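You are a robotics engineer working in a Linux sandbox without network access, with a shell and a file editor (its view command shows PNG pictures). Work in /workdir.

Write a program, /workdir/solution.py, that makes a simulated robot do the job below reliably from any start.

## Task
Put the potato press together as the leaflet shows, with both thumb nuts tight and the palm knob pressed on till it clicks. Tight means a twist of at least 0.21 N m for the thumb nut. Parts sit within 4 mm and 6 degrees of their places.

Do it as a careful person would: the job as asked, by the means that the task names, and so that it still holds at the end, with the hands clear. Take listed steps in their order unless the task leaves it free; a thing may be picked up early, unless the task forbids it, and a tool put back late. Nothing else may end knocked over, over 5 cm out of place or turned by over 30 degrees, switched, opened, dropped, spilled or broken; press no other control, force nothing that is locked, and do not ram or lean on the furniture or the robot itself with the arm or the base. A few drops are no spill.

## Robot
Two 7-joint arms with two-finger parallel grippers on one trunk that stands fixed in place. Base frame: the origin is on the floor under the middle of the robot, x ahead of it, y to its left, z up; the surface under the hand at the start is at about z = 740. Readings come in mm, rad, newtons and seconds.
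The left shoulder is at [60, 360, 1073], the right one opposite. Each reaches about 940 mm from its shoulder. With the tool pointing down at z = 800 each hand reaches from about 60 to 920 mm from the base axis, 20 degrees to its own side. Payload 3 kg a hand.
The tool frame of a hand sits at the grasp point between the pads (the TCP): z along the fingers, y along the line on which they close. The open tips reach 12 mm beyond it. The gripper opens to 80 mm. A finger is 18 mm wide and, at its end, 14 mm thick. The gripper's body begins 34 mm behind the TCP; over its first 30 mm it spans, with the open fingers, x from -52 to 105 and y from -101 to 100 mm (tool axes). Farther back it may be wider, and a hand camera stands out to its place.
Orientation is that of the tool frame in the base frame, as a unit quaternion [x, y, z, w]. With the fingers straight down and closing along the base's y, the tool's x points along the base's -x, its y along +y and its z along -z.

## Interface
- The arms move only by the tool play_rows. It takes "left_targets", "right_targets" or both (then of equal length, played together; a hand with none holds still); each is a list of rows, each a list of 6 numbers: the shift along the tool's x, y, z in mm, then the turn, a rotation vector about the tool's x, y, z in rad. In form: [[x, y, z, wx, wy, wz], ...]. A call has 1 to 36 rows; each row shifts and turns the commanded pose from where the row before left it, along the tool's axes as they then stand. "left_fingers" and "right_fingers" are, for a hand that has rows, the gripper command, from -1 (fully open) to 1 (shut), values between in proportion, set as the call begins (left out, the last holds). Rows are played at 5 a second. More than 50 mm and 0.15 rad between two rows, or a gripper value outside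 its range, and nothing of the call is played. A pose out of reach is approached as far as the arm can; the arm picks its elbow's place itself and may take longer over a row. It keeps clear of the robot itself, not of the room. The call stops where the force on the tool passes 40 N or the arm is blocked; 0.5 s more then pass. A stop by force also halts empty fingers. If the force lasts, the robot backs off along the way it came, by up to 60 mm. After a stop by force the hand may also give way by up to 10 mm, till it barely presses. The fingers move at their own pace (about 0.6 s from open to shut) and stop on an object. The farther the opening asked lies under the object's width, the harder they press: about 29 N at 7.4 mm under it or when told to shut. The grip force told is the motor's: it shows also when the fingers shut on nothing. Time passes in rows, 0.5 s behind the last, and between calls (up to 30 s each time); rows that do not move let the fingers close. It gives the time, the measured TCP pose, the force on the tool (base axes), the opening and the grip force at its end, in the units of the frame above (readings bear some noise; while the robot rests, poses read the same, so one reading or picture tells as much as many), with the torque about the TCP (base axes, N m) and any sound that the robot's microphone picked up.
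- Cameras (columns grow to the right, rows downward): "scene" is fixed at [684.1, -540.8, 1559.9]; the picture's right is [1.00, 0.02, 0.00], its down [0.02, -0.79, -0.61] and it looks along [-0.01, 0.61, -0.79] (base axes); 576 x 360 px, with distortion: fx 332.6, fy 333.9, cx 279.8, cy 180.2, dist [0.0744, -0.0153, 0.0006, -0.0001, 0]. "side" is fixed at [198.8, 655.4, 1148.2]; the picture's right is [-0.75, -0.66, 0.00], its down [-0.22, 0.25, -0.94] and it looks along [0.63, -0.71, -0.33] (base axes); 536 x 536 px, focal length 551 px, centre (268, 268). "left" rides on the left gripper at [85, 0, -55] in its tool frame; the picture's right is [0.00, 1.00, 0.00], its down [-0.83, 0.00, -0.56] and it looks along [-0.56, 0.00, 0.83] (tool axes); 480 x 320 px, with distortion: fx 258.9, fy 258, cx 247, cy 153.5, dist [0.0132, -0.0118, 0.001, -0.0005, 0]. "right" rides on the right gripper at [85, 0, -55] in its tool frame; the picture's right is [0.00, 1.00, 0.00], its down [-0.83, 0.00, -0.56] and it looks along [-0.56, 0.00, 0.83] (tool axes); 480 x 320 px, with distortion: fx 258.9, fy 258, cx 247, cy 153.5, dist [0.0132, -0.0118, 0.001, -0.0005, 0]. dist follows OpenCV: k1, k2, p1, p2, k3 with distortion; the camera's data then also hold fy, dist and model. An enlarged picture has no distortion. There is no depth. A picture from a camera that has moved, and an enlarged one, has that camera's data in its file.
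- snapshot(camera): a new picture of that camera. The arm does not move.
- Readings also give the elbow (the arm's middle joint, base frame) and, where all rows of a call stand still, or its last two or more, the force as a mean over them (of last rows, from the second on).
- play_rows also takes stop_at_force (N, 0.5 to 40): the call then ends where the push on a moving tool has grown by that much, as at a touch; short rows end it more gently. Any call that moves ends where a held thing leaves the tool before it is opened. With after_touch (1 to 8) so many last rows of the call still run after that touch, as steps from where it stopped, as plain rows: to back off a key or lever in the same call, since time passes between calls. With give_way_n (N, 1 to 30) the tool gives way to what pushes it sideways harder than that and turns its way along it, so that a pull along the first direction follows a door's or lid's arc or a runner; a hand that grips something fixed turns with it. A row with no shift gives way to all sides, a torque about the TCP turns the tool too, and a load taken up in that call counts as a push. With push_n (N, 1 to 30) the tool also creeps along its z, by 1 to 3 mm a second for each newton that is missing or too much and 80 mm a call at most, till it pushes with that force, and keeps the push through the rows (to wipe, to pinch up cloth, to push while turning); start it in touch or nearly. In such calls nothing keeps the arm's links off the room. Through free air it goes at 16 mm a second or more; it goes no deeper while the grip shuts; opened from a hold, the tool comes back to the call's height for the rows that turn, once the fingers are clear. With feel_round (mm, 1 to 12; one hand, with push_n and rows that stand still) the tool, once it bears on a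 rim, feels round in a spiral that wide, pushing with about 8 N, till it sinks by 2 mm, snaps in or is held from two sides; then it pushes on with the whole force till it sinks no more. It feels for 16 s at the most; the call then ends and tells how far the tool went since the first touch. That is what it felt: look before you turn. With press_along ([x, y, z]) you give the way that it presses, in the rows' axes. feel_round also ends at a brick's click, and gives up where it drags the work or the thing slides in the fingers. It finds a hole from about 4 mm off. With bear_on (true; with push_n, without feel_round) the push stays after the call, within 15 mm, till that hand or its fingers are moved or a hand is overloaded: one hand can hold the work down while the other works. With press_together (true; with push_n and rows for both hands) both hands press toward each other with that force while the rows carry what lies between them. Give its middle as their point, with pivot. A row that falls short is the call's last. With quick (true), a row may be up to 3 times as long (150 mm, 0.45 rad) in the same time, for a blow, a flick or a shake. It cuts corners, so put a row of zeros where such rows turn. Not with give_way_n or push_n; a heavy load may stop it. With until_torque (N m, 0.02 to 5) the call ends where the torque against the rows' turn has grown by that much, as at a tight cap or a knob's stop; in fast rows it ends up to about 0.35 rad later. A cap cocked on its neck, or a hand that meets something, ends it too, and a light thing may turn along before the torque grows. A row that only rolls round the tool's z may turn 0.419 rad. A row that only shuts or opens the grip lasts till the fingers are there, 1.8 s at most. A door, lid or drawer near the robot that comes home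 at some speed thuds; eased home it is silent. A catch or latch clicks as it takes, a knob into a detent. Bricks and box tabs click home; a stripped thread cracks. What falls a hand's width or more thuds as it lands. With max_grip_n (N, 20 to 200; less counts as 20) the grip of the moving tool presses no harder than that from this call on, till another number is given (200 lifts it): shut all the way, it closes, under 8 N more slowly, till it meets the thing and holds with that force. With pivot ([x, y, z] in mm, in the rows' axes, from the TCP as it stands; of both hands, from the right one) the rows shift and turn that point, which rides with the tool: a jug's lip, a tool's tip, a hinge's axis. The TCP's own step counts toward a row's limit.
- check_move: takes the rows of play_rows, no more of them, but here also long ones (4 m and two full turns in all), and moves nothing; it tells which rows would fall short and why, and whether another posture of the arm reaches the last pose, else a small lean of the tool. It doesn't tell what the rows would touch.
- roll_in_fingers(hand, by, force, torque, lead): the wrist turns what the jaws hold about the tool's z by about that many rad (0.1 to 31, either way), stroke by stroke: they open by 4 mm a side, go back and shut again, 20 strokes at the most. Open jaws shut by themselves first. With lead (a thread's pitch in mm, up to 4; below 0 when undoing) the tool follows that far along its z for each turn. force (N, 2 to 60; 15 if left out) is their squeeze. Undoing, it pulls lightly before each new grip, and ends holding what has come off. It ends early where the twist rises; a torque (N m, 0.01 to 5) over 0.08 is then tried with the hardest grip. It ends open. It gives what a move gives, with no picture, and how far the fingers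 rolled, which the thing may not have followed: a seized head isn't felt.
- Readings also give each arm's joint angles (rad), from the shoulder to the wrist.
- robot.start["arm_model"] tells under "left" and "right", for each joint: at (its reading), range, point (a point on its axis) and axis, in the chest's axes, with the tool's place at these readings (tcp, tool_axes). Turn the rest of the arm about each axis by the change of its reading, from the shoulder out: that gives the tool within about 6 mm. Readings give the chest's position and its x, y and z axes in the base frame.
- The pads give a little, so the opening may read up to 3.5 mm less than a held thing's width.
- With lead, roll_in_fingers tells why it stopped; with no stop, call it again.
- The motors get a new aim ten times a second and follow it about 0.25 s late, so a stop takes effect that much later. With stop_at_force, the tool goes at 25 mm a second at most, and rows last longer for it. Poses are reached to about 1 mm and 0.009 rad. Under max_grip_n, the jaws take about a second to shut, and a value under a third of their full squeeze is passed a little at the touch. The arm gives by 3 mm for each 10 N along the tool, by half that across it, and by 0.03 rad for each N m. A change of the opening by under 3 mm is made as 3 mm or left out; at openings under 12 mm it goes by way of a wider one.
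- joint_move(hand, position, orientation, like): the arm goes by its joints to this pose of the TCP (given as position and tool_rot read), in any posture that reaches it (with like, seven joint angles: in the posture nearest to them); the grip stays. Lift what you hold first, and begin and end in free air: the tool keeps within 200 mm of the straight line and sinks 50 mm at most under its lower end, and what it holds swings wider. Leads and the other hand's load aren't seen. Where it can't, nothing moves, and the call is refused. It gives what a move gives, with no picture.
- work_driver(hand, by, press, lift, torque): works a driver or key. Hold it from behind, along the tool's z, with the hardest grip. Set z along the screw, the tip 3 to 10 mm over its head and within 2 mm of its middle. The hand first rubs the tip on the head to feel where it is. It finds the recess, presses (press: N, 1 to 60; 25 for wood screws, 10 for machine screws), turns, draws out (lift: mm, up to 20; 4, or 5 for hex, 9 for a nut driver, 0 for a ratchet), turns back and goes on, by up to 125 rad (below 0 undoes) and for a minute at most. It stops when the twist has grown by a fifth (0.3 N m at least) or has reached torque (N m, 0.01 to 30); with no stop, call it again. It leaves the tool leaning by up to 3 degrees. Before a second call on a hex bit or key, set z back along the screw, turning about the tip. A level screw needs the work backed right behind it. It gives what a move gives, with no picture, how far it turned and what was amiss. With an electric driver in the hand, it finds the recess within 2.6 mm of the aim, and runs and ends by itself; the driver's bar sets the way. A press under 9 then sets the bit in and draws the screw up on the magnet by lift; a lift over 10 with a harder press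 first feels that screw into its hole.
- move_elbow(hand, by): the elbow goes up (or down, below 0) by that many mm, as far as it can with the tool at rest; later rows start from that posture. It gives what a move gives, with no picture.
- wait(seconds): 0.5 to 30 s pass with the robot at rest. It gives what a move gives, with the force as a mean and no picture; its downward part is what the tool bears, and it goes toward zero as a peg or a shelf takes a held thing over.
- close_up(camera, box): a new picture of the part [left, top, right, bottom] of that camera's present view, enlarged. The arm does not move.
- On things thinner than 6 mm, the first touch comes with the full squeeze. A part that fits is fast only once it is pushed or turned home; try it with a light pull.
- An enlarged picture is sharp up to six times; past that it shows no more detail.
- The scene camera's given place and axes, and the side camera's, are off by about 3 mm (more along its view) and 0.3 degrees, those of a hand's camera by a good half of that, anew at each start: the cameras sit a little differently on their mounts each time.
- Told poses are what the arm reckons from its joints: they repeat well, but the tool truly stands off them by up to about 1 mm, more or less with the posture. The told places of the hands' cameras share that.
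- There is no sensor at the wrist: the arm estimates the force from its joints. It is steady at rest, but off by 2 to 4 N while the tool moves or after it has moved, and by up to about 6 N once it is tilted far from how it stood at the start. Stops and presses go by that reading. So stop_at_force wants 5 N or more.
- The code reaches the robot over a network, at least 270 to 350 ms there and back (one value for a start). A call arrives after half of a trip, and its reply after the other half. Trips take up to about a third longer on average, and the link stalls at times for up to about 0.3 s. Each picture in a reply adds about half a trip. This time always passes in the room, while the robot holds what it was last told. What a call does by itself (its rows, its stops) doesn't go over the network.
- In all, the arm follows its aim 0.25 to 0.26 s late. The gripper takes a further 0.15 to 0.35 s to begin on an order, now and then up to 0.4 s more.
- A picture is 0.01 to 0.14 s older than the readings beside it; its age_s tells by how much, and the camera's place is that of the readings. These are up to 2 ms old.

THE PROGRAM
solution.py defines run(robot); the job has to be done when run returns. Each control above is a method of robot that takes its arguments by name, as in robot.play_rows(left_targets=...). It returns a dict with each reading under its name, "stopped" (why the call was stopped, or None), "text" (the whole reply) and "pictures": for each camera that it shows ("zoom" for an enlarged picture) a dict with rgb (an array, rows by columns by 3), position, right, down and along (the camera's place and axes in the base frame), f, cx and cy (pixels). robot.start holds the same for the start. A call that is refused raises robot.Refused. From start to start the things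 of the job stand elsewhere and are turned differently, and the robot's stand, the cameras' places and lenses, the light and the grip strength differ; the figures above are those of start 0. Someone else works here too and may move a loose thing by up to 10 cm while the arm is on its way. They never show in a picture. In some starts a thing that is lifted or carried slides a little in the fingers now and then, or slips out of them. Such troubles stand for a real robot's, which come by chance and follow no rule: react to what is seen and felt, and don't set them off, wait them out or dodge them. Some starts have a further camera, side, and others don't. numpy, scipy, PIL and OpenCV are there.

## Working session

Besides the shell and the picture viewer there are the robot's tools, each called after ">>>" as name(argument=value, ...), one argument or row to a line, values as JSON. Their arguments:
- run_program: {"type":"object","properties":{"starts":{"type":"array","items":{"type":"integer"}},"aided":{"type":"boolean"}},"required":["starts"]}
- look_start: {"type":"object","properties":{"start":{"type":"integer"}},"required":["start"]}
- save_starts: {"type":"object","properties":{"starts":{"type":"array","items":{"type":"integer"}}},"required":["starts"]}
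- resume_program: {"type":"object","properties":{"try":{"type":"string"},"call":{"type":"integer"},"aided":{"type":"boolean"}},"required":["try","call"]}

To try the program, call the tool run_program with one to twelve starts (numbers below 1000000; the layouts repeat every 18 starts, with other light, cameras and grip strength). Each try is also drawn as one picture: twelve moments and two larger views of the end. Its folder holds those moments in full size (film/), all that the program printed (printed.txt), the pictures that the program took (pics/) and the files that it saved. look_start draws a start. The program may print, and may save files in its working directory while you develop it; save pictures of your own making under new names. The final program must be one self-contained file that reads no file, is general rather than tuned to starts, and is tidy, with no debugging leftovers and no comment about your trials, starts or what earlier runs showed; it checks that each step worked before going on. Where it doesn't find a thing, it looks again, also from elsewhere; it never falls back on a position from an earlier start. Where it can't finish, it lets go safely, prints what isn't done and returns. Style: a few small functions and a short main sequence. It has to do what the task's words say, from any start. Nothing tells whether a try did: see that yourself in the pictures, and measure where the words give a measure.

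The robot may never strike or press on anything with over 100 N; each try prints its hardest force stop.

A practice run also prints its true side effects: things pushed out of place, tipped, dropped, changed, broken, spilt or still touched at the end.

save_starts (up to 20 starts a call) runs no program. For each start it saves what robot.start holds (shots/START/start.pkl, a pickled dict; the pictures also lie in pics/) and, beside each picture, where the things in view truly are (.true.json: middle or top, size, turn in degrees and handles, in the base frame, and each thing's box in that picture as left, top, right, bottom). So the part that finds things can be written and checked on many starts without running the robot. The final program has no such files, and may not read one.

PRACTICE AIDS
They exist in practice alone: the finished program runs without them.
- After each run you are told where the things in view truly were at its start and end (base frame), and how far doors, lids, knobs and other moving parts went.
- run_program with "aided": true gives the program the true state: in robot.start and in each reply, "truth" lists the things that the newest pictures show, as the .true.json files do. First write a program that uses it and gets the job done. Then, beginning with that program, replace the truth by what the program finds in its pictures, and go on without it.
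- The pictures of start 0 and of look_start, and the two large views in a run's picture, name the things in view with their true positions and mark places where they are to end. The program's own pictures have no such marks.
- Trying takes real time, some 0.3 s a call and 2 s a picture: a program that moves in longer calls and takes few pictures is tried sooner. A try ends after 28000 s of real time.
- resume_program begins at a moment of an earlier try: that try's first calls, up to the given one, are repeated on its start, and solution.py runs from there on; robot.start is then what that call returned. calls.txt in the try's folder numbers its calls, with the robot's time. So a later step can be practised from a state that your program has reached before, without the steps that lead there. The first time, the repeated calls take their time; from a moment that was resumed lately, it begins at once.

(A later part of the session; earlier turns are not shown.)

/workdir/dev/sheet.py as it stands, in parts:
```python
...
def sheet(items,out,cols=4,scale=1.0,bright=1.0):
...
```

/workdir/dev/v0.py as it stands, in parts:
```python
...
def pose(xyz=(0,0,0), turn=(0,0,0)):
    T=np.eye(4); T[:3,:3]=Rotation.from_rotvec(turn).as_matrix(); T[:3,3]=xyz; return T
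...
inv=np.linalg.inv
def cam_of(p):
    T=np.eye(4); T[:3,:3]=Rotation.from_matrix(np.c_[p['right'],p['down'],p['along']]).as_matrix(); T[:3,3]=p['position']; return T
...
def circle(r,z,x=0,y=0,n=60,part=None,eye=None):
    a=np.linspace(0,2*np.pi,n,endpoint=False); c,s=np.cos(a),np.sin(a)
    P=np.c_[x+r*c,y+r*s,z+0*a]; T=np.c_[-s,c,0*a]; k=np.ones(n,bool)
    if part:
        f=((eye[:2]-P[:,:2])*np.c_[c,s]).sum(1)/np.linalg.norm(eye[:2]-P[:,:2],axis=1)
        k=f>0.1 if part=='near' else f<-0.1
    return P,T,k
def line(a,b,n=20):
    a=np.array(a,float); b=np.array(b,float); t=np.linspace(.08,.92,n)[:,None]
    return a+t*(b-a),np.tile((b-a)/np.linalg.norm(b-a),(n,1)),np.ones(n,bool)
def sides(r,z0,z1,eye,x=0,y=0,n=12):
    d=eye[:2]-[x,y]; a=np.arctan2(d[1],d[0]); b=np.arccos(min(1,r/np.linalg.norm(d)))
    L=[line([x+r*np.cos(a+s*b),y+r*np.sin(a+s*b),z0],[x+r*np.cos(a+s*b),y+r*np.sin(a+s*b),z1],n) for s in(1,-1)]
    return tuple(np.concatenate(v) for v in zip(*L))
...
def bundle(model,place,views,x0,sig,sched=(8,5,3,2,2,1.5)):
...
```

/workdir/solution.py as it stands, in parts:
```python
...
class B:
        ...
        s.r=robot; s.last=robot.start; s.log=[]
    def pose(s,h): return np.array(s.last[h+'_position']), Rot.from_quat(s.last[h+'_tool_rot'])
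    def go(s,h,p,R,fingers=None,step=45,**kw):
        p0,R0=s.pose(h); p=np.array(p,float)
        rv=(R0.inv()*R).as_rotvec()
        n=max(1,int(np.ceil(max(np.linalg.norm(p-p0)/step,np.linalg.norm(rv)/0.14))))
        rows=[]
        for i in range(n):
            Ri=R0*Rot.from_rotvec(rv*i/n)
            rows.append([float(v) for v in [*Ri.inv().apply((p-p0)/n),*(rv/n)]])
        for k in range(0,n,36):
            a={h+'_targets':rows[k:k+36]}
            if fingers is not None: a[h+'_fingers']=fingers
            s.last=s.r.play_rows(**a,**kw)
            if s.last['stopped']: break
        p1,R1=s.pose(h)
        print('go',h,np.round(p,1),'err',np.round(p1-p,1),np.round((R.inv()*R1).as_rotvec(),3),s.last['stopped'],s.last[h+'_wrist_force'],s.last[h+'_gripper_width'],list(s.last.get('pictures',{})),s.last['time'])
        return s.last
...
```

View /workdir/pics/a.png

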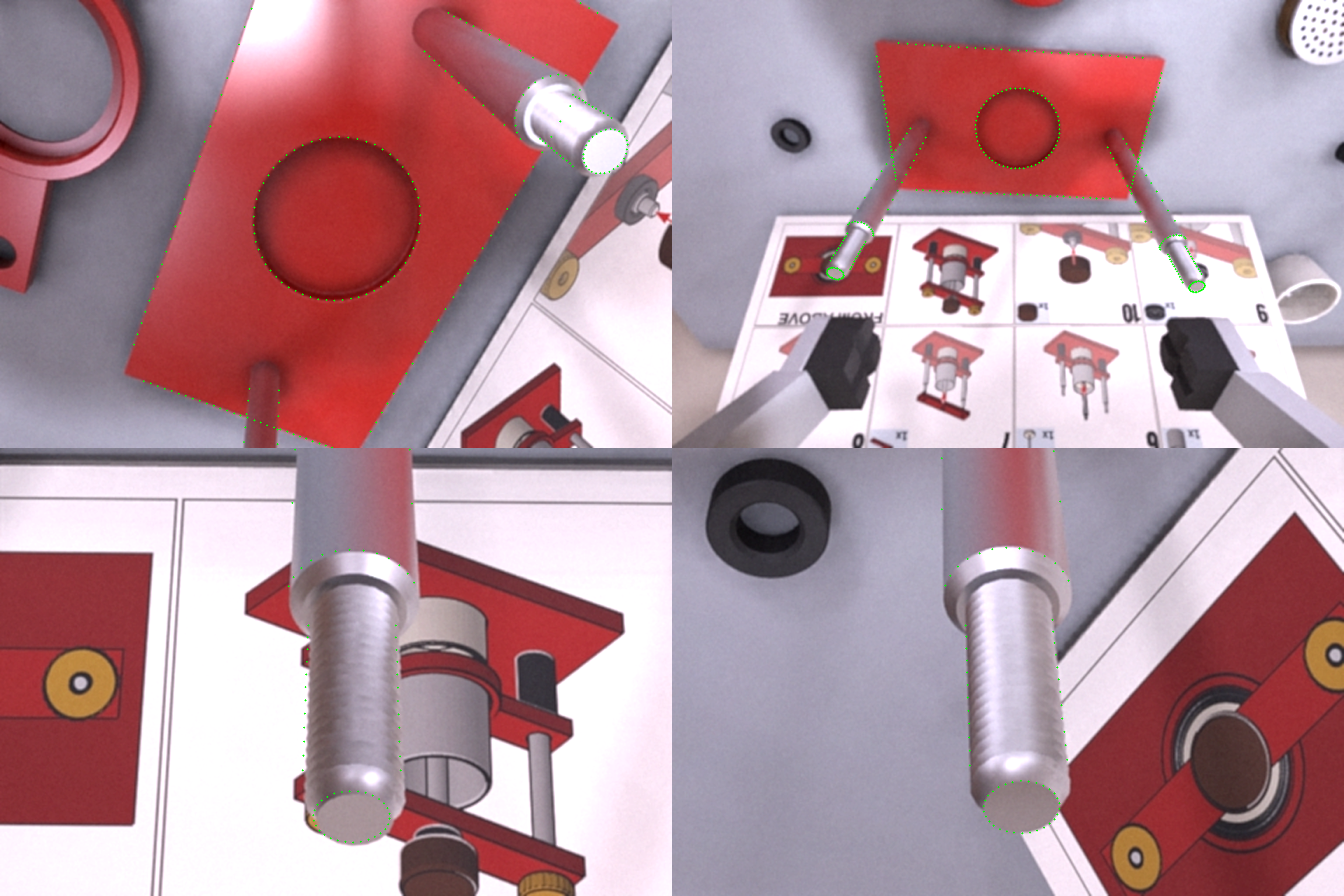

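```bash
cd /workdir; cat > dev/cal1.py <<'E'
import sys,pickle; sys.path.insert(0,'dev')
from v0 import *; from sheet import sheet
L=dict(pickle.load(open('runs/005_start0/log.pkl','rb')))
L3=dict(pickle.load(open('runs/003_start0/log.pkl','rb')))
def box(a0,a1,b,t,eye,skip=()):
    E=[];C=[(a1,b),(a0,b),(a0,-b),(a1,-b)]; N=[(0,1),(-1,0),(0,-1),(1,0)]
    for i in range(4):
        if i in skip: continue
        p,q=C[i],C[(i+1)%4]; E.append(line([*p,t],[*q,t],20))
        l=line([*p,0],[*q,0],20); E.append((l[0],l[1],l[2]&(np.dot(eye[:2]-p,N[i])>.3*eye[2])))
    return E
def base(d,eye):
    E=box(-d['a'],d['a'],d['b'],d['t'],eye); E.append(circle(d['rr'],d['t']))
    for s in(1,-1):
        x=s*d['s']
        E+=[sides(d['pr'],20,140,eye,x),sides(d['tr'],d['sh']+2,167,eye,x),circle(d['tr']-d['ch'],d['top'],x,n=30),circle(d['pr'],d['sh'],x,n=30,part='near',eye=eye)]
    return E
CAM={}
for h in('right','left'):
    views=[p for k,p in L.items() if h in k]+([L3['press baseobl'],L3['press basetop'],L['post1'],L['post2'],L['near'],L['near2']] if h=='right' else [])
    def place(d,p): return inv(cam_of(p)@pose([d['cx'],d['cy'],d['cz']],np.array([d['r1'],d['r2'],d['r3']])/1000))@pose([d['x'],d['y'],d['z']],[0,0,np.radians(d['yaw'])])
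    x0=dict(x=756,y=-17,z=740,yaw=-93,cx=0,cy=0,cz=3.3 if h=='right' else -3.8,r1=0,r2=0,r3=0,a=95,b=55,t=15,rr=31.,s=70,pr=6,tr=4,sh=144.5,top=170,ch=1)
    sig=dict(z=1,r1=3,r2=3,r3=3,a=.01,b=.01,top=1,s=.5)
    d,ims=bundle(base,place,views,x0,sig,(8,8,5,4,3,2,2,1.5))
    CAM[h]=pose([d['cx'],d['cy'],d['cz']],np.array([d['r1'],d['r2'],d['r3']])/1000)
def cyl(r,z0,z1,eye,rt=None): return [circle(rt or r,z1),sides(r,z0,z1,eye),circle(r,z0,part='near',eye=eye)]
out=[]
def run(name,h,c,model,x0,sig={}):
    print(name,end=' ')
    def place(d,p): return inv(cam_of(p)@CAM[h])@pose([d['x'],d['y'],d['z']],[0,0,np.radians(d.get('yaw',0))])
    d,ims=bundle(model,place,[L3[name+'top'],L3[name+'obl']],dict(x=c[0],y=c[1],z=c[2],**x0),{**dict(h=.3),**sig},(14,10,8,5,4,3,2,2))
    out.extend([(name,i) for i in ims[1:]])
run('press plunger','left',(558,280,740),lambda d,e:cyl(d['r'],0,d['t'],e)+[sides(d['rod'],12,100,e),sides(d['peg'],104,113,e),circle(d['tip'],d['h'],n=20),circle(d['rod'],d['sh'],n=20,part='near',eye=e)],dict(r=26,t=10,rod=5.8,peg=3.9,tip=3,h=115,sh=102))
run('ricing disc','left',(679,181,760),lambda d,e:[circle(d['r'],2),circle(d['r2'],0,part='near',eye=e)],dict(r=29,r2=29.5))
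run('hopper tube','left',(733,336,740),lambda d,e:cyl(d['r'],0,d['h'],e,d['rt'])+[circle(d['ri'],d['h'])],dict(r=29.8,rt=29.2,ri=27.8,h=60))
run('mash cup','left',(918,255,740),lambda d,e:cyl(d['r'],0,d['h'],e,d['rt'])+[circle(d['ri'],d['h'])],dict(r=30,rt=29.8,ri=26.5,h=38))
run('spacer sleeve','left',(778,252,740),lambda d,e:cyl(d['r'],0,d['h'],e)+[circle(d['ri'],d['zi'])],dict(r=11,ri=6.4,zi=40.5,h=42))
run('thumb nut','right',(589,-262,740),lambda d,e:cyl(d['r'],0,d['h'],e,d['rt'])+[circle(d['ri'],d['h'])],dict(r=14.8,rt=14.2,ri=4.3,h=15))
run('buffer ring','right',(764,-191,740),lambda d,e:cyl(d['r'],0,d['h'],e)+[circle(d['ri'],d['zi'])],dict(r=13,ri=6.4,zi=7.5,h=9))
run('palm knob','right',(683,-296,740),lambda d,e:cyl(d['r'],0,d['h'],e,d['rt']),dict(r=21,rt=19.6,h=24))
run('hopper cradle','right',(640,-5,740),lambda d,e:[circle(d['r'],d['h']),circle(d['ri'],d['h']),circle(d['rh'],d['h'],d['s'],n=20),circle(d['rh'],d['h'],-d['s'],n=20)]+box(37,d['a'],d['b'],d['h'],e,(1,))+box(-d['a'],-37,d['b'],d['h'],e,(3,)),dict(yaw=-92,r=37,ri=32,rh=7,s=70,a=84,b=12.5,h=12))
run('bridge bar','right',(539,81,740),lambda d,e:[circle(d['rm'],d['h'],n=20),circle(d['rh'],d['h'],d['s'],n=20),circle(d['rh'],d['h'],-d['s'],n=20)]+box(-d['a'],d['a'],d['b'],d['h'],e),dict(yaw=-70,rm=7,rh=4.5,s=70,a=86,b=14,h=12))
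sheet(out,'pics/a.png',4,1)
E
python3 dev/cal1.py | sed "s/'//g"
```

```text
rms 0.29 {x: (755.46, 0.02), y: (-16.5, 0.02), z: (741.25, 0.64), yaw: (-93.21, 0.02), cx: (-0.59, 0.04), cy: (0.43, 0.12), cz: (1.67, 0.16), r1: (-0.94, 0.23), r2: (-0.56, 0.17), r3: (-1.87, 0.31), a: (95.0, 0.01), b: (55.0, 0.01), t: (16.12, 0.64), rr: (30.99, 0.03), s: (70.01, 0.03), pr: (6.03, 0.03), tr: (3.94, 0.02), sh: (145.27, 0.64), top: (170.78, 0.64), ch: (0.96, 0.03)}
rms 0.29 {x: (756.4, 0.03), y: (-17.17, 0.05), z: (739.99, 0.9), yaw: (-93.16, 0.17), cx: (-2.56, 0.26), cy: (0.87, 0.61), cz: (-3.5, 0.88), r1: (0.77, 0.42), r2: (0.61, 1.66), r3: (1.31, 2.45), a: (95.0, 0.01), b: (55.0, 0.01), t: (14.5, 0.77), rr: (31.06, 0.04), s: (70.15, 0.06), pr: (6.02, 0.03), tr: (3.98, 0.03), sh: (148.21, 0.77), top: (169.19, 0.76), ch: (0.98, 0.04)}
press plunger rms 0.31 {x: (557.51, 0.02), y: (279.63, 0.04), z: (742.51, 0.19), r: (26.14, 0.05), t: (10.3, 0.23), rod: (5.99, 0.08), peg: (3.98, 0.08), tip: (3.34, 0.09), h: (114.99, 0.26), sh: (100.71, 0.29)}
ricing disc rms 0.26 {x: (679.17, 0.05), y: (180.63, 0.03), z: (759.9, 0.08), r: (29.21, 0.03), r2: (28.6, 0.08)}
hopper tube rms 0.24 {x: (733.68, 0.04), y: (335.28, 0.03), z: (739.7, 0.28), r: (27.74, 0.07), rt: (27.89, 0.03), ri: (27.89, 0.03), h: (59.98, 0.28)}
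mash cup rms 0.47 {x: (920.17, 0.23), y: (254.51, 0.03), z: (739.05, 0.31), r: (30.29, 0.05), rt: (28.37, 0.05), ri: (28.37, 0.05), h: (37.22, 0.13)}
spacer sleeve rms 0.5 {x: (777.59, 0.04), y: (251.29, 0.02), z: (739.68, 0.11), r: (10.98, 0.02), ri: (6.54, 0.02), zi: (40.42, 0.11), h: (41.32, 0.11)}
thumb nut rms 0.37 {x: (588.8, 0.02), y: (-261.98, 0.01), z: (741.56, 0.14), r: (14.9, 0.05), rt: (14.04, 0.02), ri: (4.3, 0.02), h: (14.88, 0.14)}
buffer ring rms 0.3 {x: (763.81, 0.03), y: (-190.72, 0.02), z: (741.97, 0.09), r: (13.0, 0.02), ri: (6.75, 0.02), zi: (7.48, 0.09), h: (8.19, 0.09)}
palm knob rms 0.6 {x: (682.9, 0.06), y: (-295.98, 0.01), z: (741.26, 0.15), r: (20.47, 0.06), rt: (20.22, 0.04), h: (23.71, 0.15)}
hopper cradle rms 0.34 {x: (639.17, 0.04), y: (-4.22, 0.03), z: (741.72, 0.1), yaw: (-91.71, 0.03), r: (36.94, 0.05), ri: (31.95, 0.05), rh: (7.28, 0.06), s: (69.72, 0.08), a: (83.7, 0.05), b: (12.31, 0.04), h: (11.59, 0.11)}
bridge bar rms 0.2 {x: (538.59, 0.05), y: (81.69, 0.04), z: (742.24, 0.15), yaw: (-70.11, 0.04), rm: (6.97, 0.07), rh: (4.53, 0.05), s: (69.98, 0.07), a: (85.92, 0.05), b: (13.99, 0.05), h: (11.76, 0.15)}
```

View /workdir/pics/a.png

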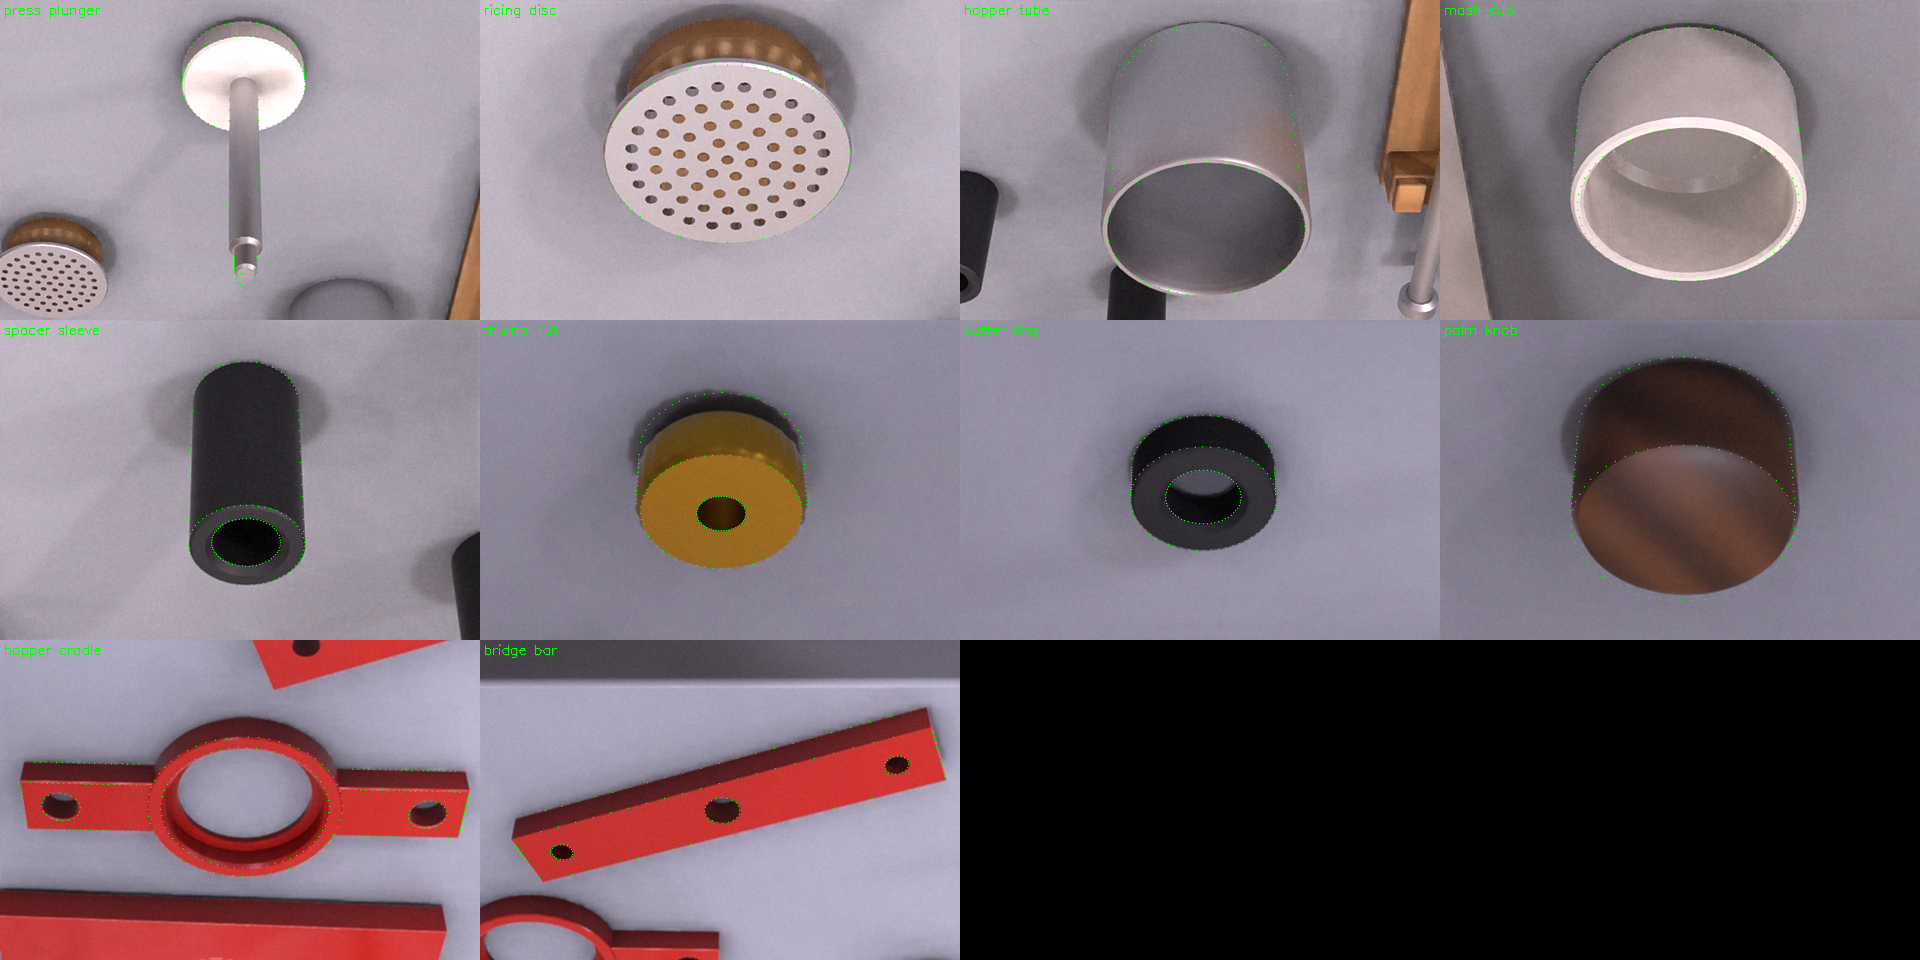

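```bash
cd /workdir; cat > dev/p1_shapes.py <<'E'
"""Puts the potato press together. Lengths are in mm; a pose is a 4 x 4 matrix."""
from dataclasses import dataclass
from itertools import product

import cv2
import numpy as np
from numpy.linalg import inv, norm
from scipy.spatial.transform import Rotation

TABLE = 740.0


# ---------------------------------------------------------------- geometry

def pose(xyz=(0, 0, 0), turn=(0, 0, 0)):
    matrix = np.eye(4)
    matrix[:3, :3] = Rotation.from_rotvec(turn).as_matrix()
    matrix[:3, 3] = xyz
    return matrix


def up(height):
    return pose((0, 0, height))


def spin(degrees):
    return pose(turn=(0, 0, np.radians(degrees)))


def lean(degrees):
    return pose(turn=(0, np.radians(degrees), 0))


def apply(matrix, points):
    return np.asarray(points, float) @ matrix[..., :3, :3].swapaxes(-1, -2) + (
        matrix[:3, 3] if matrix.ndim == 2 else matrix[:, None, :3, 3])


def turn_of(matrix):
    return Rotation.from_matrix(matrix[:3, :3]).as_rotvec()


def heading(matrix):
    """Turn about the vertical in degrees, read from the y axis."""
    return np.degrees(np.arctan2(-matrix[0, 1], matrix[1, 1]))


def slope(matrix):
    """Degrees between the z axis and straight up."""
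    return np.degrees(np.arccos(np.clip(matrix[2, 2], -1, 1)))


# ---------------------------------------------------------------- the parts

@dataclass(frozen=True)
class Solid:
    """An upright cylinder of radius rx or, given ry, a block with these half widths."""
    z0: float
    z1: float
    rx: float
    ry: float = 0
    x: float = 0
    y: float = 0


@dataclass(frozen=True)
class Shape:
    """A part with its foot at z = 0. Rims are further circles (x, radius, z)."""
    name: str
    colour: str
    solids: tuple
    rims: tuple = ()
    grip: float = 0     # how high above the foot the finger tips reach down to
    width: float = 0    # between the pads
    grip_turns: tuple = tuple(range(0, 360, 15))

    @property
    def round(self):
        return not any(s.ry for s in self.solids)


POSTS = (-70, 70)
BASE = Shape("press base", "red",
             (Solid(0, 15.3, 95, 55), *(Solid(15.3, 144.5, 6, x=x) for x in POSTS),
              *(Solid(146, 169, 4, x=x) for x in POSTS)),
             ((0, 31, 15.3), *((x, 3, 170) for x in POSTS)))
SLEEVE = Shape("spacer sleeve", "black", (Solid(0, 42, 11),), ((0, 6.55, 40.5),), 32, 22)
CUP = Shape("mash cup", "pale", (Solid(0, 37.7, 30),), ((0, 26.6, 38),), 24, 60)
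CRADLE = Shape("hopper cradle", "red",
               (Solid(0, 12, 37), Solid(0, 12, 24.5, 12.4, -59.5), Solid(0, 12, 24.5, 12.4, 59.5)),
               ((0, 32, 12), *((x, 7.2, 12) for x in POSTS)), 1.5, 74, (40, 140, 220, 320))
DISC = Shape("ricing disc", "pale", (Solid(0, 2, 29.4),), (), -2.5, 59)
REST = Shape("disc rest", "brown", (Solid(0, 20, 25),))
TUBE = Shape("hopper tube", "grey", (Solid(0, 59.5, 29.9),), ((0, 27.9, 60),), 44, 60)
PLUNGER = Shape("press plunger", "pale", (Solid(0, 10, 26), Solid(10, 101.5, 6), Solid(103, 114.2, 4)),
                ((0, 3.2, 115),), 84, 12)
BRIDGE = Shape("bridge bar", "red", (Solid(0, 12, 86, 14),),
               ((0, 7, 12), *((x, 4.5, 12) for x in POSTS)), 1.5, 28, (0, 180))
NUT = Shape("thumb nut", "yellow", (Solid(5, 15, 14.5), Solid(0, 5, 8)), ((0, 4.3, 15),), 3, 30)
RING = Shape("buffer ring", "black", (Solid(0, 9, 13),), ((0, 6.75, 7.5),), 1.5, 26)
KNOB = Shape("palm knob", "brown", (Solid(0, 22.7, 21),), ((0, 19.6, 24),), 7, 42)
LEAFLET = Shape("leaflet", "pale", (Solid(-2, 0, 215, 166),))


def circle(x, y, radius, z):
    angle = np.linspace(0, 2 * np.pi, int(24 + 1.5 * radius), endpoint=False)
    cos, sin = np.cos(angle), np.sin(angle)
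    return np.c_[x + radius * cos, y + radius * sin, z + 0 * cos, -sin, cos, 0 * cos]


def line(a, b):
    a, b = np.array(a, float), np.array(b, float)
    count = int(np.clip(norm(b - a) / 3, 4, 40))
    share = (np.arange(count)[:, None] + 0.5) / count
    return np.c_[a + share * (b - a), np.tile((b - a) / norm(b - a), (count, 1))]


def edges(solid, eye):
    """Rows of (point, tangent) along the edges that the solid can show to this eye."""
    s = solid
    if s.ry:
        corners = [(s.x + i * s.rx, s.y + j * s.ry) for i, j in ((1, 1), (-1, 1), (-1, -1), (1, -1))]
        return [line((*corners[i - 1], z), (*corners[i], z)) for i in range(4) for z in (s.z0, s.z1)]
    toward = np.arctan2(eye[1] - s.y, eye[0] - s.x)
    aside = np.arccos(s.rx / max(s.rx, np.hypot(eye[0] - s.x, eye[1] - s.y)))
    flanks = [(s.x + s.rx * np.cos(a), s.y + s.rx * np.sin(a)) for a in (toward - aside, toward + aside)]
    return ([circle(s.x, s.y, s.rx, z) for z in (s.z0, s.z1)]
            + [line((*p, s.z0), (*p, s.z1)) for p in flanks if s.z1 - s.z0 > 4 and aside > 0.3])


def hidden(points, eye, solids, grow=-0.25):
    """Which of the points have one of the solids between them and the eye."""
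    ray = eye - points + 1e-9
    result = np.zeros(len(points), bool)
    for s in solids:
        start = points - (s.x, s.y, (s.z0 + s.z1) / 2)
        half = np.array([s.rx, s.ry or s.rx, (s.z1 - s.z0) / 2]) + grow
        a, b = (-half - start) / ray, (half - start) / ray
        enter, leave = np.minimum(a, b).max(1), np.maximum(a, b).min(1)
        if not s.ry:
            length = (ray[:, :2] ** 2).sum(1)
            nearest = -(start[:, :2] * ray[:, :2]).sum(1) / length
            chord = nearest ** 2 - ((start[:, :2] ** 2).sum(1) - half[0] ** 2) / length
            chord = np.sqrt(np.maximum(chord, 0))
            enter, leave = np.maximum(enter, nearest - chord), np.minimum(leave, nearest + chord)
        result |= np.maximum(enter, 0) < np.minimum(leave, 1)
    return result


def outline(shape, eye):
    """Points and tangents of the edges that an eye sees, all in the part's own frame."""
    rows = np.concatenate([e for s in shape.solids for e in edges(s, eye)])
    rows = [rows[~hidden(rows[:, :3], eye, shape.solids)]]
    for x, radius, z in shape.rims:
        rim = circle(x, 0, radius, z)
        others = [s for s in shape.solids if s.z1 > z + 2 or eye[2] < z]
        rows.append(rim[~hidden(rim[:, :3], eye, others)])
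    rows = np.concatenate(rows)
    return rows[:, :3], rows[:, 3:]


def skin(shape):
    """Points spread over the part's surface."""
    points = []
    for s in shape.solids:
        levels = np.linspace(s.z0, s.z1, int((s.z1 - s.z0) / 8) + 2)
        if s.ry:
            across = [np.linspace(c - r, c + r, int(r / 4) + 2) for c, r in ((s.x, s.rx), (s.y, s.ry))]
            points.append(np.array(list(product(*across, levels))))
        else:
            points += [circle(s.x, s.y, s.rx, z)[::2, :3] for z in levels]
    return np.concatenate(points)


def hand_solids(opening):
    """The gripper, its camera and the wrist, in the tool's frame; the fingers come first."""
    fingers = [Solid(z0, z1, half, thick / 2, y=side * (opening / 2 + gap + thick / 2))
               for side in (-1, 1)
               for z0, z1, half, gap, thick in ((-5, 12, 9, 0, 14), (-19, -5, 10, 6, 15), (-33, -19, 11, 13, 13))]
    return (*fingers, Solid(-60, -33, 22, 104), Solid(-152, -60, 32, 104), Solid(-300, -107, 46, 46),
            Solid(-80, -44, 12, 16, -40), Solid(-84, -46, 19, 18, 91), Solid(-100, -68, 30, 8, 57))


@dataclass(eq=False)
class Thing:
    shape: Shape
    pose: np.ndarray
    seat: np.ndarray = None     # its place on the base, once it is fitted
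E
cat > dev/p2_vision.py <<'E'


# ---------------------------------------------------------------- seeing

def camera_pose(picture):
    axes = np.c_[picture["right"], picture["down"], picture["along"]]
    return pose(picture["position"], Rotation.from_matrix(axes).as_rotvec())


def edge_field(image):
    """Each pixel's edge as a vector at twice its angle; its length nears 1 at a clear edge."""
    image = cv2.GaussianBlur(image, (0, 0), 0.9)
    gx, gy = (cv2.Sobel(image, -1, *axis, scale=1 / 8) for axis in ((1, 0), (0, 1)))
    xx, yy, xy = (gx * gx).sum(2), (gy * gy).sum(2), (gx * gy).sum(2)
    faint = (0.035 * (image.mean(2) + 30)) ** 2
    return np.dstack([xx - yy, 2 * xy]) / (xx + yy + faint)[..., None]


def sample(image, pixels, mode=cv2.INTER_LINEAR):
    flat = pixels.reshape(len(pixels), -1, 2).astype(np.float32)
    return cv2.remap(image, flat, None, mode).reshape(*pixels.shape[:-1], -1)


class View:
    """A picture of a hand's camera, with the poses of the camera and the tool."""

    def __init__(self, picture, camera, tool, opening):
        self.picture, self.camera, self.tool, self.opening = picture, camera, tool, opening
        self.rgb = picture["rgb"].astype(np.float32)
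        self.smooth = cv2.GaussianBlur(self.rgb, (0, 0), 0.8)
        self.field = edge_field(self.rgb)

    def pixels(self, points, camera=None):
        p = self.picture
        local = apply(inv(self.camera if camera is None else camera), points)
        depth = np.maximum(local[..., 2], 1)
        x, y = local[..., 0] / depth, local[..., 1] / depth
        k1, k2, p1, p2, _ = p.get("dist", [0] * 5)
        r2 = np.minimum(x * x + y * y, 3)
        gain = 1 + k1 * r2 + k2 * r2 * r2
        x, y = x * gain + 2 * p1 * x * y + p2 * (r2 + 2 * x * x), y * gain + 2 * p2 * x * y + p1 * (r2 + 2 * y * y)
        return np.stack([p["cx"] + p["f"] * x, p["cy"] + p.get("fy", p["f"]) * y], -1) - 0.5

    def shows(self, points, others=()):
        """Which points lie in the picture and behind neither the fingers nor the other things."""
        pixels = self.pixels(points)
        seen = ((pixels > 3) & (pixels < np.array(self.rgb.shape[1::-1]) - 4)).all(1)
        covers = [(self.tool, hand_solids(self.opening)[:6], 0.7)]
        for frame, solids, grow in covers + [(t.pose, t.shape.solids, -0.4) for t in others]:
            back = inv(frame)
            seen &= ~hidden(apply(back, points), apply(back, self.camera[:3, 3]), solids, grow)
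        return seen

    def trace(self, shape, at, others=()):
        """The visible edge points of a part (own frame), their pixels and the edges' normals."""
        points, tangents = outline(shape, apply(inv(at), self.camera[:3, 3]))
        seen = self.shows(apply(at, points), others)
        points, tangents = points[seen], tangents[seen]
        pixels = self.pixels(apply(at, points))
        along = self.pixels(apply(at, points + 0.1 * tangents)) - pixels
        return points, pixels, along[:, ::-1] * (-1, 1) / (norm(along, axis=1, keepdims=True) + 1e-9)

    def nearest_edges(self, pixels, normals, reach):
        """The best edge within reach along each normal, and a weight for its clearness."""
        steps = np.arange(-reach - 1, reach + 1.01, 0.5)
        strip = pixels[:, None] + steps[:, None] * normals[:, None]
        aside = 1.5 * normals[:, None, ::-1] * (1, -1)
        profile = sum(sample(self.smooth, strip + k * aside, cv2.INTER_CUBIC) for k in (-1, 0, 1)) / 3
        rise = norm(profile[:, 2:] - profile[:, :-2], axis=2)
        before, here, after, steps = rise[:, :-2], rise[:, 1:-1], rise[:, 2:], steps[2:-2]
        merit = (here >= before) * (here > after) * np.sqrt(here) * np.exp(-0.7 * (steps / reach) ** 2)
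        best = np.arange(len(pixels)), merit.argmax(1)
        bend = np.minimum(before[best] - 2 * here[best] + after[best], -1e-6)
        offset = steps[best[1]] + np.clip(0.25 * (before[best] - after[best]) / bend, -0.5, 0.5)
        return pixels + offset[:, None] * normals, (merit[best] > 0) * here[best] ** 2 / (here[best] ** 2 + 25)


def support(shape, at, views, others=(), shifts=np.eye(4)[None]):
    """How well the pictures' edges agree with the part at each pose at @ shift, from 0 to 1."""
    total, count = np.zeros(len(shifts)), 0
    for view in views:
        points, _, normals = view.trace(shape, at, others)
        if len(points):
            doubled = np.c_[normals[:, 0] ** 2 - normals[:, 1] ** 2, 2 * normals.prod(1)]
            total += (sample(view.field, view.pixels(apply(at @ shifts, points))) * doubled).sum((1, 2))
            count += len(points)
    return total / max(count, 30)


def search(shape, at, views, others=(), x=(0,), y=(0,), z=(0,), tips=(0,), turns=(0,)):
    """The best of a grid of poses round the given one."""
    best = (-1, at)
    shifts = np.tile(np.eye(4), (len(x) * len(y) * len(z), 1, 1))
    shifts[:, :3, 3] = list(product(x, y, z))
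    for tip, turn in product(tips, turns):
        turned = at @ up(shape.grip) @ spin(turn) @ lean(tip) @ up(-shape.grip)
        scores = support(shape, turned, views, others, shifts)
        if scores.max() > best[0]:
            best = scores.max(), turned @ shifts[scores.argmax()]
    return best[1]


def fit(shape, at, views, spread, others=(), lens=False, reaches=(4, 3, 2, 2, 1.5)):
    """Draws the part's outline onto the pictures' edges.

    spread tells how far each shift (mm) and turn (rad) of the part may be off. With lens, the
    camera's place on its mount is fitted too. Returns the pose and that correction.
    """
    spread = np.array([*spread, *([3, 3, 3, 0.003, 0.003, 0.003] if lens else [])], float)
    pivot = up(shape.grip)

    def poses(values):
        step = np.r_[values * spread, np.zeros(6)]
        return at @ pivot @ pose(step[:3], step[3:6]) @ inv(pivot), pose(step[6:9], step[9:12])

    def misses(values):
        part, mount = poses(values)
        return np.concatenate([((view.pixels(apply(part, points), camera @ mount) - found) * normals).sum(1)
                               for view, camera, points, normals, found, _ in matches])

    values, cameras = np.zeros(len(spread)), [view.camera for view in views]
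    for reach in reaches:
        matches = []
        for view, camera in zip(views, cameras):
            points, pixels, normals = view.trace(shape, poses(values)[0], others)
            if len(points):
                matches.append((view, camera, points, normals, *view.nearest_edges(pixels, normals, reach)))
        if not matches:
            break
        miss, clearness = misses(values), np.concatenate([m[-1] for m in matches])
        slopes = np.array([misses(values + 1e-3 * axis) - miss for axis in np.eye(len(values))]).T * 1e3
        step = np.zeros(len(values))
        for _ in range(6):
            weights = 0.5 * clearness / (1 + ((miss + slopes @ step) / (0.3 * reach)) ** 2)
            step = -np.linalg.solve(slopes.T * weights @ slopes + np.eye(len(values)),
                                    slopes.T * weights @ miss + values)
        values = values + step
        for view, camera in zip(views, cameras):
            view.camera = camera @ poses(values)[1]
    return poses(values)


def span(half, step):
    return np.arange(-half, half + step / 2, step)
E
cat > dev/p3_arm.py <<'E'


# ---------------------------------------------------------------- moving

DOWN = lean(180)    # fingers straight down, the camera on the robot's side


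class Setback(Exception):
    """A step did not work out."""


class Arm:
    def __init__(self, robot, side):
        self.robot, self.side, self.sign = robot, side, 1 if side == "left" else -1
        self.shoulder = np.array(robot.start["arm_model"][side]["point"][0]) + robot.start["chest position"]
        self.reply = robot.start
        self.aim = self.tool
        self.mount = inv(self.tool) @ camera_pose(robot.start["pictures"][side])
        self.lens = np.eye(4)
        self.home = pose((430, 420 * self.sign, 1060)) @ DOWN

    def read(self, name):
        return self.reply[f"{self.side}_{name}"]

    @property
    def tool(self):
        return pose(self.read("position"), Rotation.from_quat(self.read("tool_rot")).as_rotvec())

    @property
    def opening(self):
        return self.read("gripper_width")

    def twist(self, tool):
        """The tool's heading in degrees, unwrapped so that the last joint stays in its range."""
        out = tool[:3, 3] - self.shoulder
        bearing = np.degrees(np.arctan2(out[1], out[0]))
        return bearing + self.sign * ((self.sign * (heading(tool) - bearing) + 225) % 360 - 225)

    def strain(self, tool):
        """A small number for an easy posture, infinity for one out of reach."""
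        flange = tool[:3, 3] - 207 * tool[:3, 2] - self.shoulder
        along = flange @ tool[:3, 2]
        stretch = np.hypot(along, norm(flange - along * tool[:3, 2]) - 88)
        roll = self.sign * (self.twist(tool) - np.degrees(np.arctan2(flange[1], flange[0])))
        if stretch > 706 or not -195 < roll < 105:
            return np.inf
        return abs(roll + 20) / 60 + max(0, stretch - 670) / 12

    def rows_to(self, start, goal, stride):
        """Rows along a straight line that begin and end gently."""
        swing = self.twist(goal) - self.twist(start)
        rest = turn_of(inv(spin(swing) @ start) @ goal)
        shift = goal[:3, 3] - start[:3, 3]
        count = int(np.ceil(1.5 * max(norm(shift) / stride, (abs(np.radians(swing)) + norm(rest)) / 0.145, 0.1)))
        rows, last = [], start
        for share in np.arange(1, count + 1) / count:
            share = share * share * (3 - 2 * share)
            now = spin(swing * share) @ start @ pose(turn=rest * share)
            now[:3, 3] = start[:3, 3] + shift * share
            step, last = inv(last) @ now, now
            rows.append([*step[:3, 3].tolist(), *turn_of(step).tolist()])
        return rows

    def play(self, rows, opening=None, **options):
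        if opening is not None:
            options[f"{self.side}_fingers"] = float(np.clip(1 - opening / 40, -1, 1))
        self.reply = self.robot.play_rows(**{f"{self.side}_targets": rows}, **options)
        return self.reply["stopped"]

    def move(self, *goals, stride=48, rest=1, **options):
        """Goes through the poses; tells whether it got there without a stop."""
        rows = [row for a, b in zip((self.aim, *goals), goals) for row in self.rows_to(a, b, stride)]
        rows += [[0.0] * 6] * rest
        for first in range(0, len(rows), 36):
            if self.play(rows[first:first + 36], **options):
                self.aim = self.tool
                return False
        miss = inv(goals[-1]) @ self.tool
        self.aim = goals[-1] @ pose(0.4 * miss[:3, 3], 0.3 * turn_of(miss))
        return True

    def go(self, *goals, **options):
        if not self.move(*goals, **options):
            raise Setback(f"the {self.side} arm was stopped: {self.reply['stopped']}")

    def hover(self, goal):
        """Goes to a pose and takes out what it misses sideways."""
        for _ in range(4):
            self.go(goal, rest=2)
            if norm(self.tool[:2, 3] - goal[:2, 3]) < 0.35:
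                break

    def travel(self, goal, height, **options):
        """Goes up to the height, across, and down to the goal."""
        height = max(height, goal[2, 3])
        way = [up(max(0, height - self.aim[2, 3])) @ self.aim, up(height - goal[2, 3]) @ goal, goal]
        self.go(*way, **options)

    def fingers(self, opening, **options):
        self.play([[0.0] * 6] * 4, opening, **options)

    def look(self, points=None):
        """A new picture; given points, it is enlarged to show just them."""
        if points is None:
            picture = self.robot.snapshot(camera=self.side)["pictures"][self.side]
        else:
            wide = self.robot.start["pictures"][self.side]
            size = np.array(wide["rgb"].shape[1::-1])
            pixels = np.clip(View(wide, self.tool @ self.mount @ self.lens, None, 0).pixels(points), 0, size)
            half = size / 2 * np.clip(((np.ptp(pixels, axis=0) + 24) / size).max(), 1 / 5, 0.97)
            middle = np.clip((pixels.min(0) + pixels.max(0)) / 2, half, size - half)
            box = np.r_[middle - half, middle + half].round().astype(int).tolist()
            picture = self.robot.close_up(camera=self.side, box=box)["pictures"]["zoom"]
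        camera = camera_pose(picture)
        return View(picture, camera @ self.lens, camera @ inv(self.mount), self.opening)


def clearance(tool, opening, points):
    """The least distance between the hand and the points or the table."""
    local = apply(inv(tool), points)
    local = local[np.abs(local).max(1) < 200]
    least = 40.0
    for index, s in enumerate(hand_solids(opening)):
        middle, half = np.array([s.x, s.y, (s.z0 + s.z1) / 2]), np.array([s.rx, s.ry, (s.z1 - s.z0) / 2])
        least = norm(np.maximum(np.abs(local - middle) - half, 0), axis=1).min(initial=least)
        if index >= 6:
            least = min(least, apply(tool, middle)[2] - np.abs(tool[2, :3]) @ half - TABLE)
    return least
E
cat > dev/p4_job.py <<'E'


# ---------------------------------------------------------------- the job

ON_TABLE = (5, 5, 0.5, 1e-4, 1e-4, 0.1)
SAFE = TABLE + 225


class Job:
    def __init__(self, robot):
        self.robot = robot
        self.arms = [Arm(robot, "left"), Arm(robot, "right")]
        self.things = []
        self.base = None

    def others(self, *leave_out):
        return [t for t in self.things if t not in leave_out]

    def obstacles(self, *leave_out):
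        return np.concatenate([apply(t.pose, skin(t.shape)) for t in self.others(*leave_out)])

    def take_turn(self, arm):
        for other in self.arms:
            if other is not arm and norm(other.aim[:3, 3] - other.home[:3, 3]) > 20:
                other.travel(other.home, SAFE)

    def set_base(self, at):
        self.base.pose = at
        for thing in self.things:
            if thing.seat is not None:
                thing.pose = at @ thing.seat

    def calibrate(self, arm):
        self.take_turn(arm)
        base, views = self.base, []
        for turn, height in ((-100, 225), (-25, 225), (50, 225), (-25, 320)):
            arm.travel(pose(base.pose[:3, 3] + (-15, 0, height)) @ spin(turn * arm.sign) @ DOWN, SAFE, rest=3, opening=80)
            views.append(arm.look())
        at = search(BASE, base.pose, views, x=span(6, 1.5), y=span(6, 1.5), turns=span(3, 1.5))
        at, lens = fit(BASE, at, views, (5, 5, 0.01, 1e-4, 1e-4, 0.1), lens=True, reaches=(10, 8, 6, 4, 3, 2, 2, 1.5))
        arm.lens = arm.lens @ lens
        print('lens', arm.side, lens[:3, 3].round(2), (turn_of(lens) * 1e3).round(1), at[:3, 3].round(2), heading(at).round(2))
        self.set_base(at)

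    def best(self, arms, tools, opening, *leave_out):
        points = self.obstacles(*leave_out)
        options = []
        for tool in tools:
            strain, arm = min(((arm.strain(tool) + abs(tool[1, 3] - arm.shoulder[1]) / 200, arm) for arm in arms), key=lambda o: o[0])
            if strain < np.inf:
                room = clearance(tool, opening, points)
                if room > 3:
                    options.append((strain + 100 / room, room, arm, tool))
        if not options:
            return None
        o = min(options, key=lambda o: o[0])
        print('   plan', o[2].side, o[3][:3, 3].round(1), heading(o[3]).round(), 'room', round(o[1], 1))
        return o[2:]

    def pick(self, thing):
        shape = thing.shape
        gap = min(80, shape.width + 18)
        for tilt in (0, 25, 35, 45):
            tools = [thing.pose @ up(shape.grip + 12 - tilt / 8) @ spin(turn) @ lean(180 + s * tilt) for turn in shape.grip_turns for s in ({-1, 1} if tilt else {1})]
            plan = self.best(self.arms, tools, gap, thing, *[t for t in self.things if t.shape is REST and shape is DISC])
            if plan:
                break
        arm, tool = plan
        grip = inv(tool) @ thing.pose
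        self.take_turn(arm)
        arm.travel(up(90) @ tool, SAFE, opening=80, rest=2)
        view = arm.look(apply(thing.pose, skin(shape)))
        others = self.others(thing)
        at = search(shape, thing.pose, [view], others, span(6, 0.5), span(6, 0.5), turns=(0,) if shape.round else span(3, 1))
        at = fit(shape, at, [view], ON_TABLE, others)[0]
        print('   seen', (at[:3, 3] - thing.pose[:3, 3]).round(2), support(shape, at, [view], others).round(2))
        thing.pose = at
        tool = at @ inv(grip)
        tool[2, 3] += TABLE + (20 if shape is DISC else 0) - at[2, 3]
        arm.go(up(22) @ tool, opening=gap)
        arm.go(tool, stop_at_force=8)
        grip = inv(arm.tool) @ at
        arm.fingers(0)
        print('   grip', arm.opening, arm.read('finger_force'), grip[:3, 3].round(1))
        grip[1, 3] = 0
        return arm, grip

    def in_hand(self, arm, thing, grip):
        shape = thing.shape
        view = arm.look(apply(arm.tool @ grip, skin(shape)))
        at = view.tool @ grip
        if shape.round:
            at = at @ spin(heading(view.tool) - heading(at))
        at = search(shape, at, [view], (), span(3, 0.4), span(1.2, 0.4), span(3, 0.4))
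        at = fit(shape, at, [view], (2, 1, 2, 0.01, 0.02, 0.05))[0]
        new = inv(view.tool) @ at
        print('   held', new[:3, 3].round(2), 'was', grip[:3, 3].round(2), 'slope', slope(at).round(1), support(shape, at, [view]).round(2), arm.opening)
        return new

    def find_base(self, arm, thing, grip, points):
        base = self.base
        thing.pose = arm.tool @ grip
        views = [arm.look(), arm.look(apply(base.pose, points))]
        others = self.others(base)
        at = search(BASE, base.pose, views[:1], others, span(3, 1), span(3, 1), turns=span(2, 1))
        at = fit(BASE, at, views, (3, 3, 0.5, 0.003, 0.003, 0.05), others)[0]
        print('   base', at[:3, 3].round(2), heading(at).round(2), slope(at).round(2), support(BASE, at, views, others).round(2))
        self.set_base(at)

    def place(self, thing, x, seat, entry, release):
        shape = thing.shape
        arm, grip = self.pick(thing)
        gap = min(80, shape.width + 10)
        turns = range(0, 360, 15) if shape.round else (0, 180)
        _, tool = self.best([arm], [self.base.pose @ pose((x, 0, release)) @ spin(t) @ inv(grip) for t in turns], gap, thing, *([self.base] if shape in (SLEEVE, NUT, BRIDGE) else []),
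                            *[t for t in self.things if t.seat is not None])
        turn = heading(tool) - heading(self.base.pose)

        def tool_at(z):
            t = self.base.pose @ pose((x, 0, z))
            if shape.round:
                return t @ spin(turn - heading(inv(grip))) @ inv(grip)
            return min((t @ spin(k) @ inv(grip) for k in (0, 180)), key=lambda m: norm(m - tool))
        arm.travel(tool_at(max(entry, 170) + 22), TABLE + 200 + grip[2, 3], rest=2)
        grip = self.in_hand(arm, thing, grip)
        self.find_base(arm, thing, grip, [(x + i, j, z) for i in (-8, 8) for j in (-8, 8) for z in (135, 172)] if x else
                       [(i, 0, z) for i in (-75, 75) for z in (15, 170)])
        arm.hover(tool_at(entry + 4))
        arm.move(tool_at(release - 1.5), stop_at_force=7)
        print('   down', apply(inv(self.base.pose), (arm.tool @ grip)[:3, 3]).round(1), arm.reply['stopped'], arm.read('wrist_force'), arm.reply.get('sound'))
        if shape is NUT:
            for _ in range(6):
                arm.reply = self.robot.roll_in_fingers(hand=arm.side, by=25, force=15, torque=0.3, lead=1.25)
                print('   roll', {k: v for k, v in arm.reply.items() if k not in ('text', 'truth') and not k.startswith(('chest', 'left' if arm.side == 'right' else 'right'))})
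                if arm.reply['stopped']:
                    break
            arm.aim = arm.tool
        if shape is KNOB:
            arm.play([[0.0] * 6] * 15, push_n=28)
            print(arm.reply['text'])
            arm.aim = arm.tool
        arm.fingers(gap)
        print('   let go', {k: v for k, v in arm.reply.items() if k not in ('text', 'truth') and not k.startswith(('chest', 'left', 'right'))})
        thing.seat = pose((x, 0, seat))
        self.set_base(self.base.pose)
        arm.go(up(max(40, SAFE - arm.aim[2, 3])) @ arm.aim, rest=2)
        arm.fingers(80)
        view = arm.look(apply(thing.pose, skin(shape)))
        at = search(shape, thing.pose, [view], self.others(thing), span(2, 0.5), span(2, 0.5), span(8, 0.5))
        at = fit(shape, at, [view], (1, 1, 3, 0.03, 0.03, 0.03), self.others(thing))[0]
        print('   check', apply(inv(self.base.pose), at[:3, 3]).round(1), slope(at).round(1), support(shape, at, [view], self.others(thing)).round(2))


def run(robot):
    job = Job(robot)
    shapes = {s.name: s for s in (BASE, SLEEVE, CUP, CRADLE, DISC, REST, TUBE, PLUNGER, BRIDGE, NUT, RING, KNOB)}
    for t in robot.start['truth']:
        if t['name'] in shapes:
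            job.things.append(Thing(shapes[t['name']], pose((*t['centre'][:2], t['foot_top_z'][0])) @ spin(t['yaw'])))
    job.base = next(t for t in job.things if t.shape is BASE)
    for arm in job.arms[::-1]:
        job.calibrate(arm)
    for shape, x, seat, entry, release in ((SLEEVE, -70, 15, 170, 100), (SLEEVE, 70, 15, 170, 100), (CUP, 0, 12, 16, 12), (CRADLE, 0, 57, 170, 57),
                                           (DISC, 0, 61, 72, 71), (TUBE, 0, 63, 69, 63), (PLUNGER, 0, 63, 123, 63), (BRIDGE, 0, 146, 178, 146),
                                           (NUT, -70, 158, 170, 166), (NUT, 70, 158, 170, 166), (RING, 0, 158, 178, 158), (KNOB, 0, 166, 178, 168)):
        print(shape.name, x)
        thing = next(t for t in job.things if t.shape is shape and t.seat is None)
        if shape is CUP:
            continue
        job.place(thing, x, seat, entry, release)
        print('   truth', [(t['name'], t['centre'], t['foot_top_z'], t['tilt']) for t in robot.snapshot(camera='scene')['truth'] if t['name'] in (shape.name, 'press base')])
E
cat > dev/debug_tail.py <<'E'


# ---- development only
import pickle as _pickle, traceback as _tb
_LOG = []
_fit0, _run0 = fit, run
def fit(shape, at, views, spread, others=(), **kw):
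    before = [v.camera for v in views]
    out = _fit0(shape, at, views, spread, others, **kw)
    if not globals().get('_QUIET'):
        _LOG.append(dict(shape=shape.name, start=at, at=out[0], spread=spread, others=[(t.shape.name, t.pose) for t in others],
                     views=[(v.picture, v.camera, v.tool, v.opening) for v in views], before=before))
    return out
def run(robot):
    try:
        _run0(robot)
    except Exception:
        _tb.print_exc()
    _pickle.dump(_LOG, open('fits.pkl', 'wb'))
    print('.' * 3000)
E
cat > dev/build.sh <<'E'
#!/bin/sh
cd /workdir
cat dev/p[0-9]_*.py > dev/core.py
if [ "$1" = final ]; then cp dev/core.py solution.py; else cat dev/core.py dev/debug_tail.py > solution.py; fi
python3 -c "import ast;ast.parse(open('solution.py').read())"
E
chmod +x dev/build.sh; sed -i "s/    print('.' \* 3000)/    print(' ' * 3000)/" dev/debug_tail.py; sed -i 's/        if shape is CUP:/        if False:/' dev/p4_job.py; dev/build.sh
```

```text
(no output)
```

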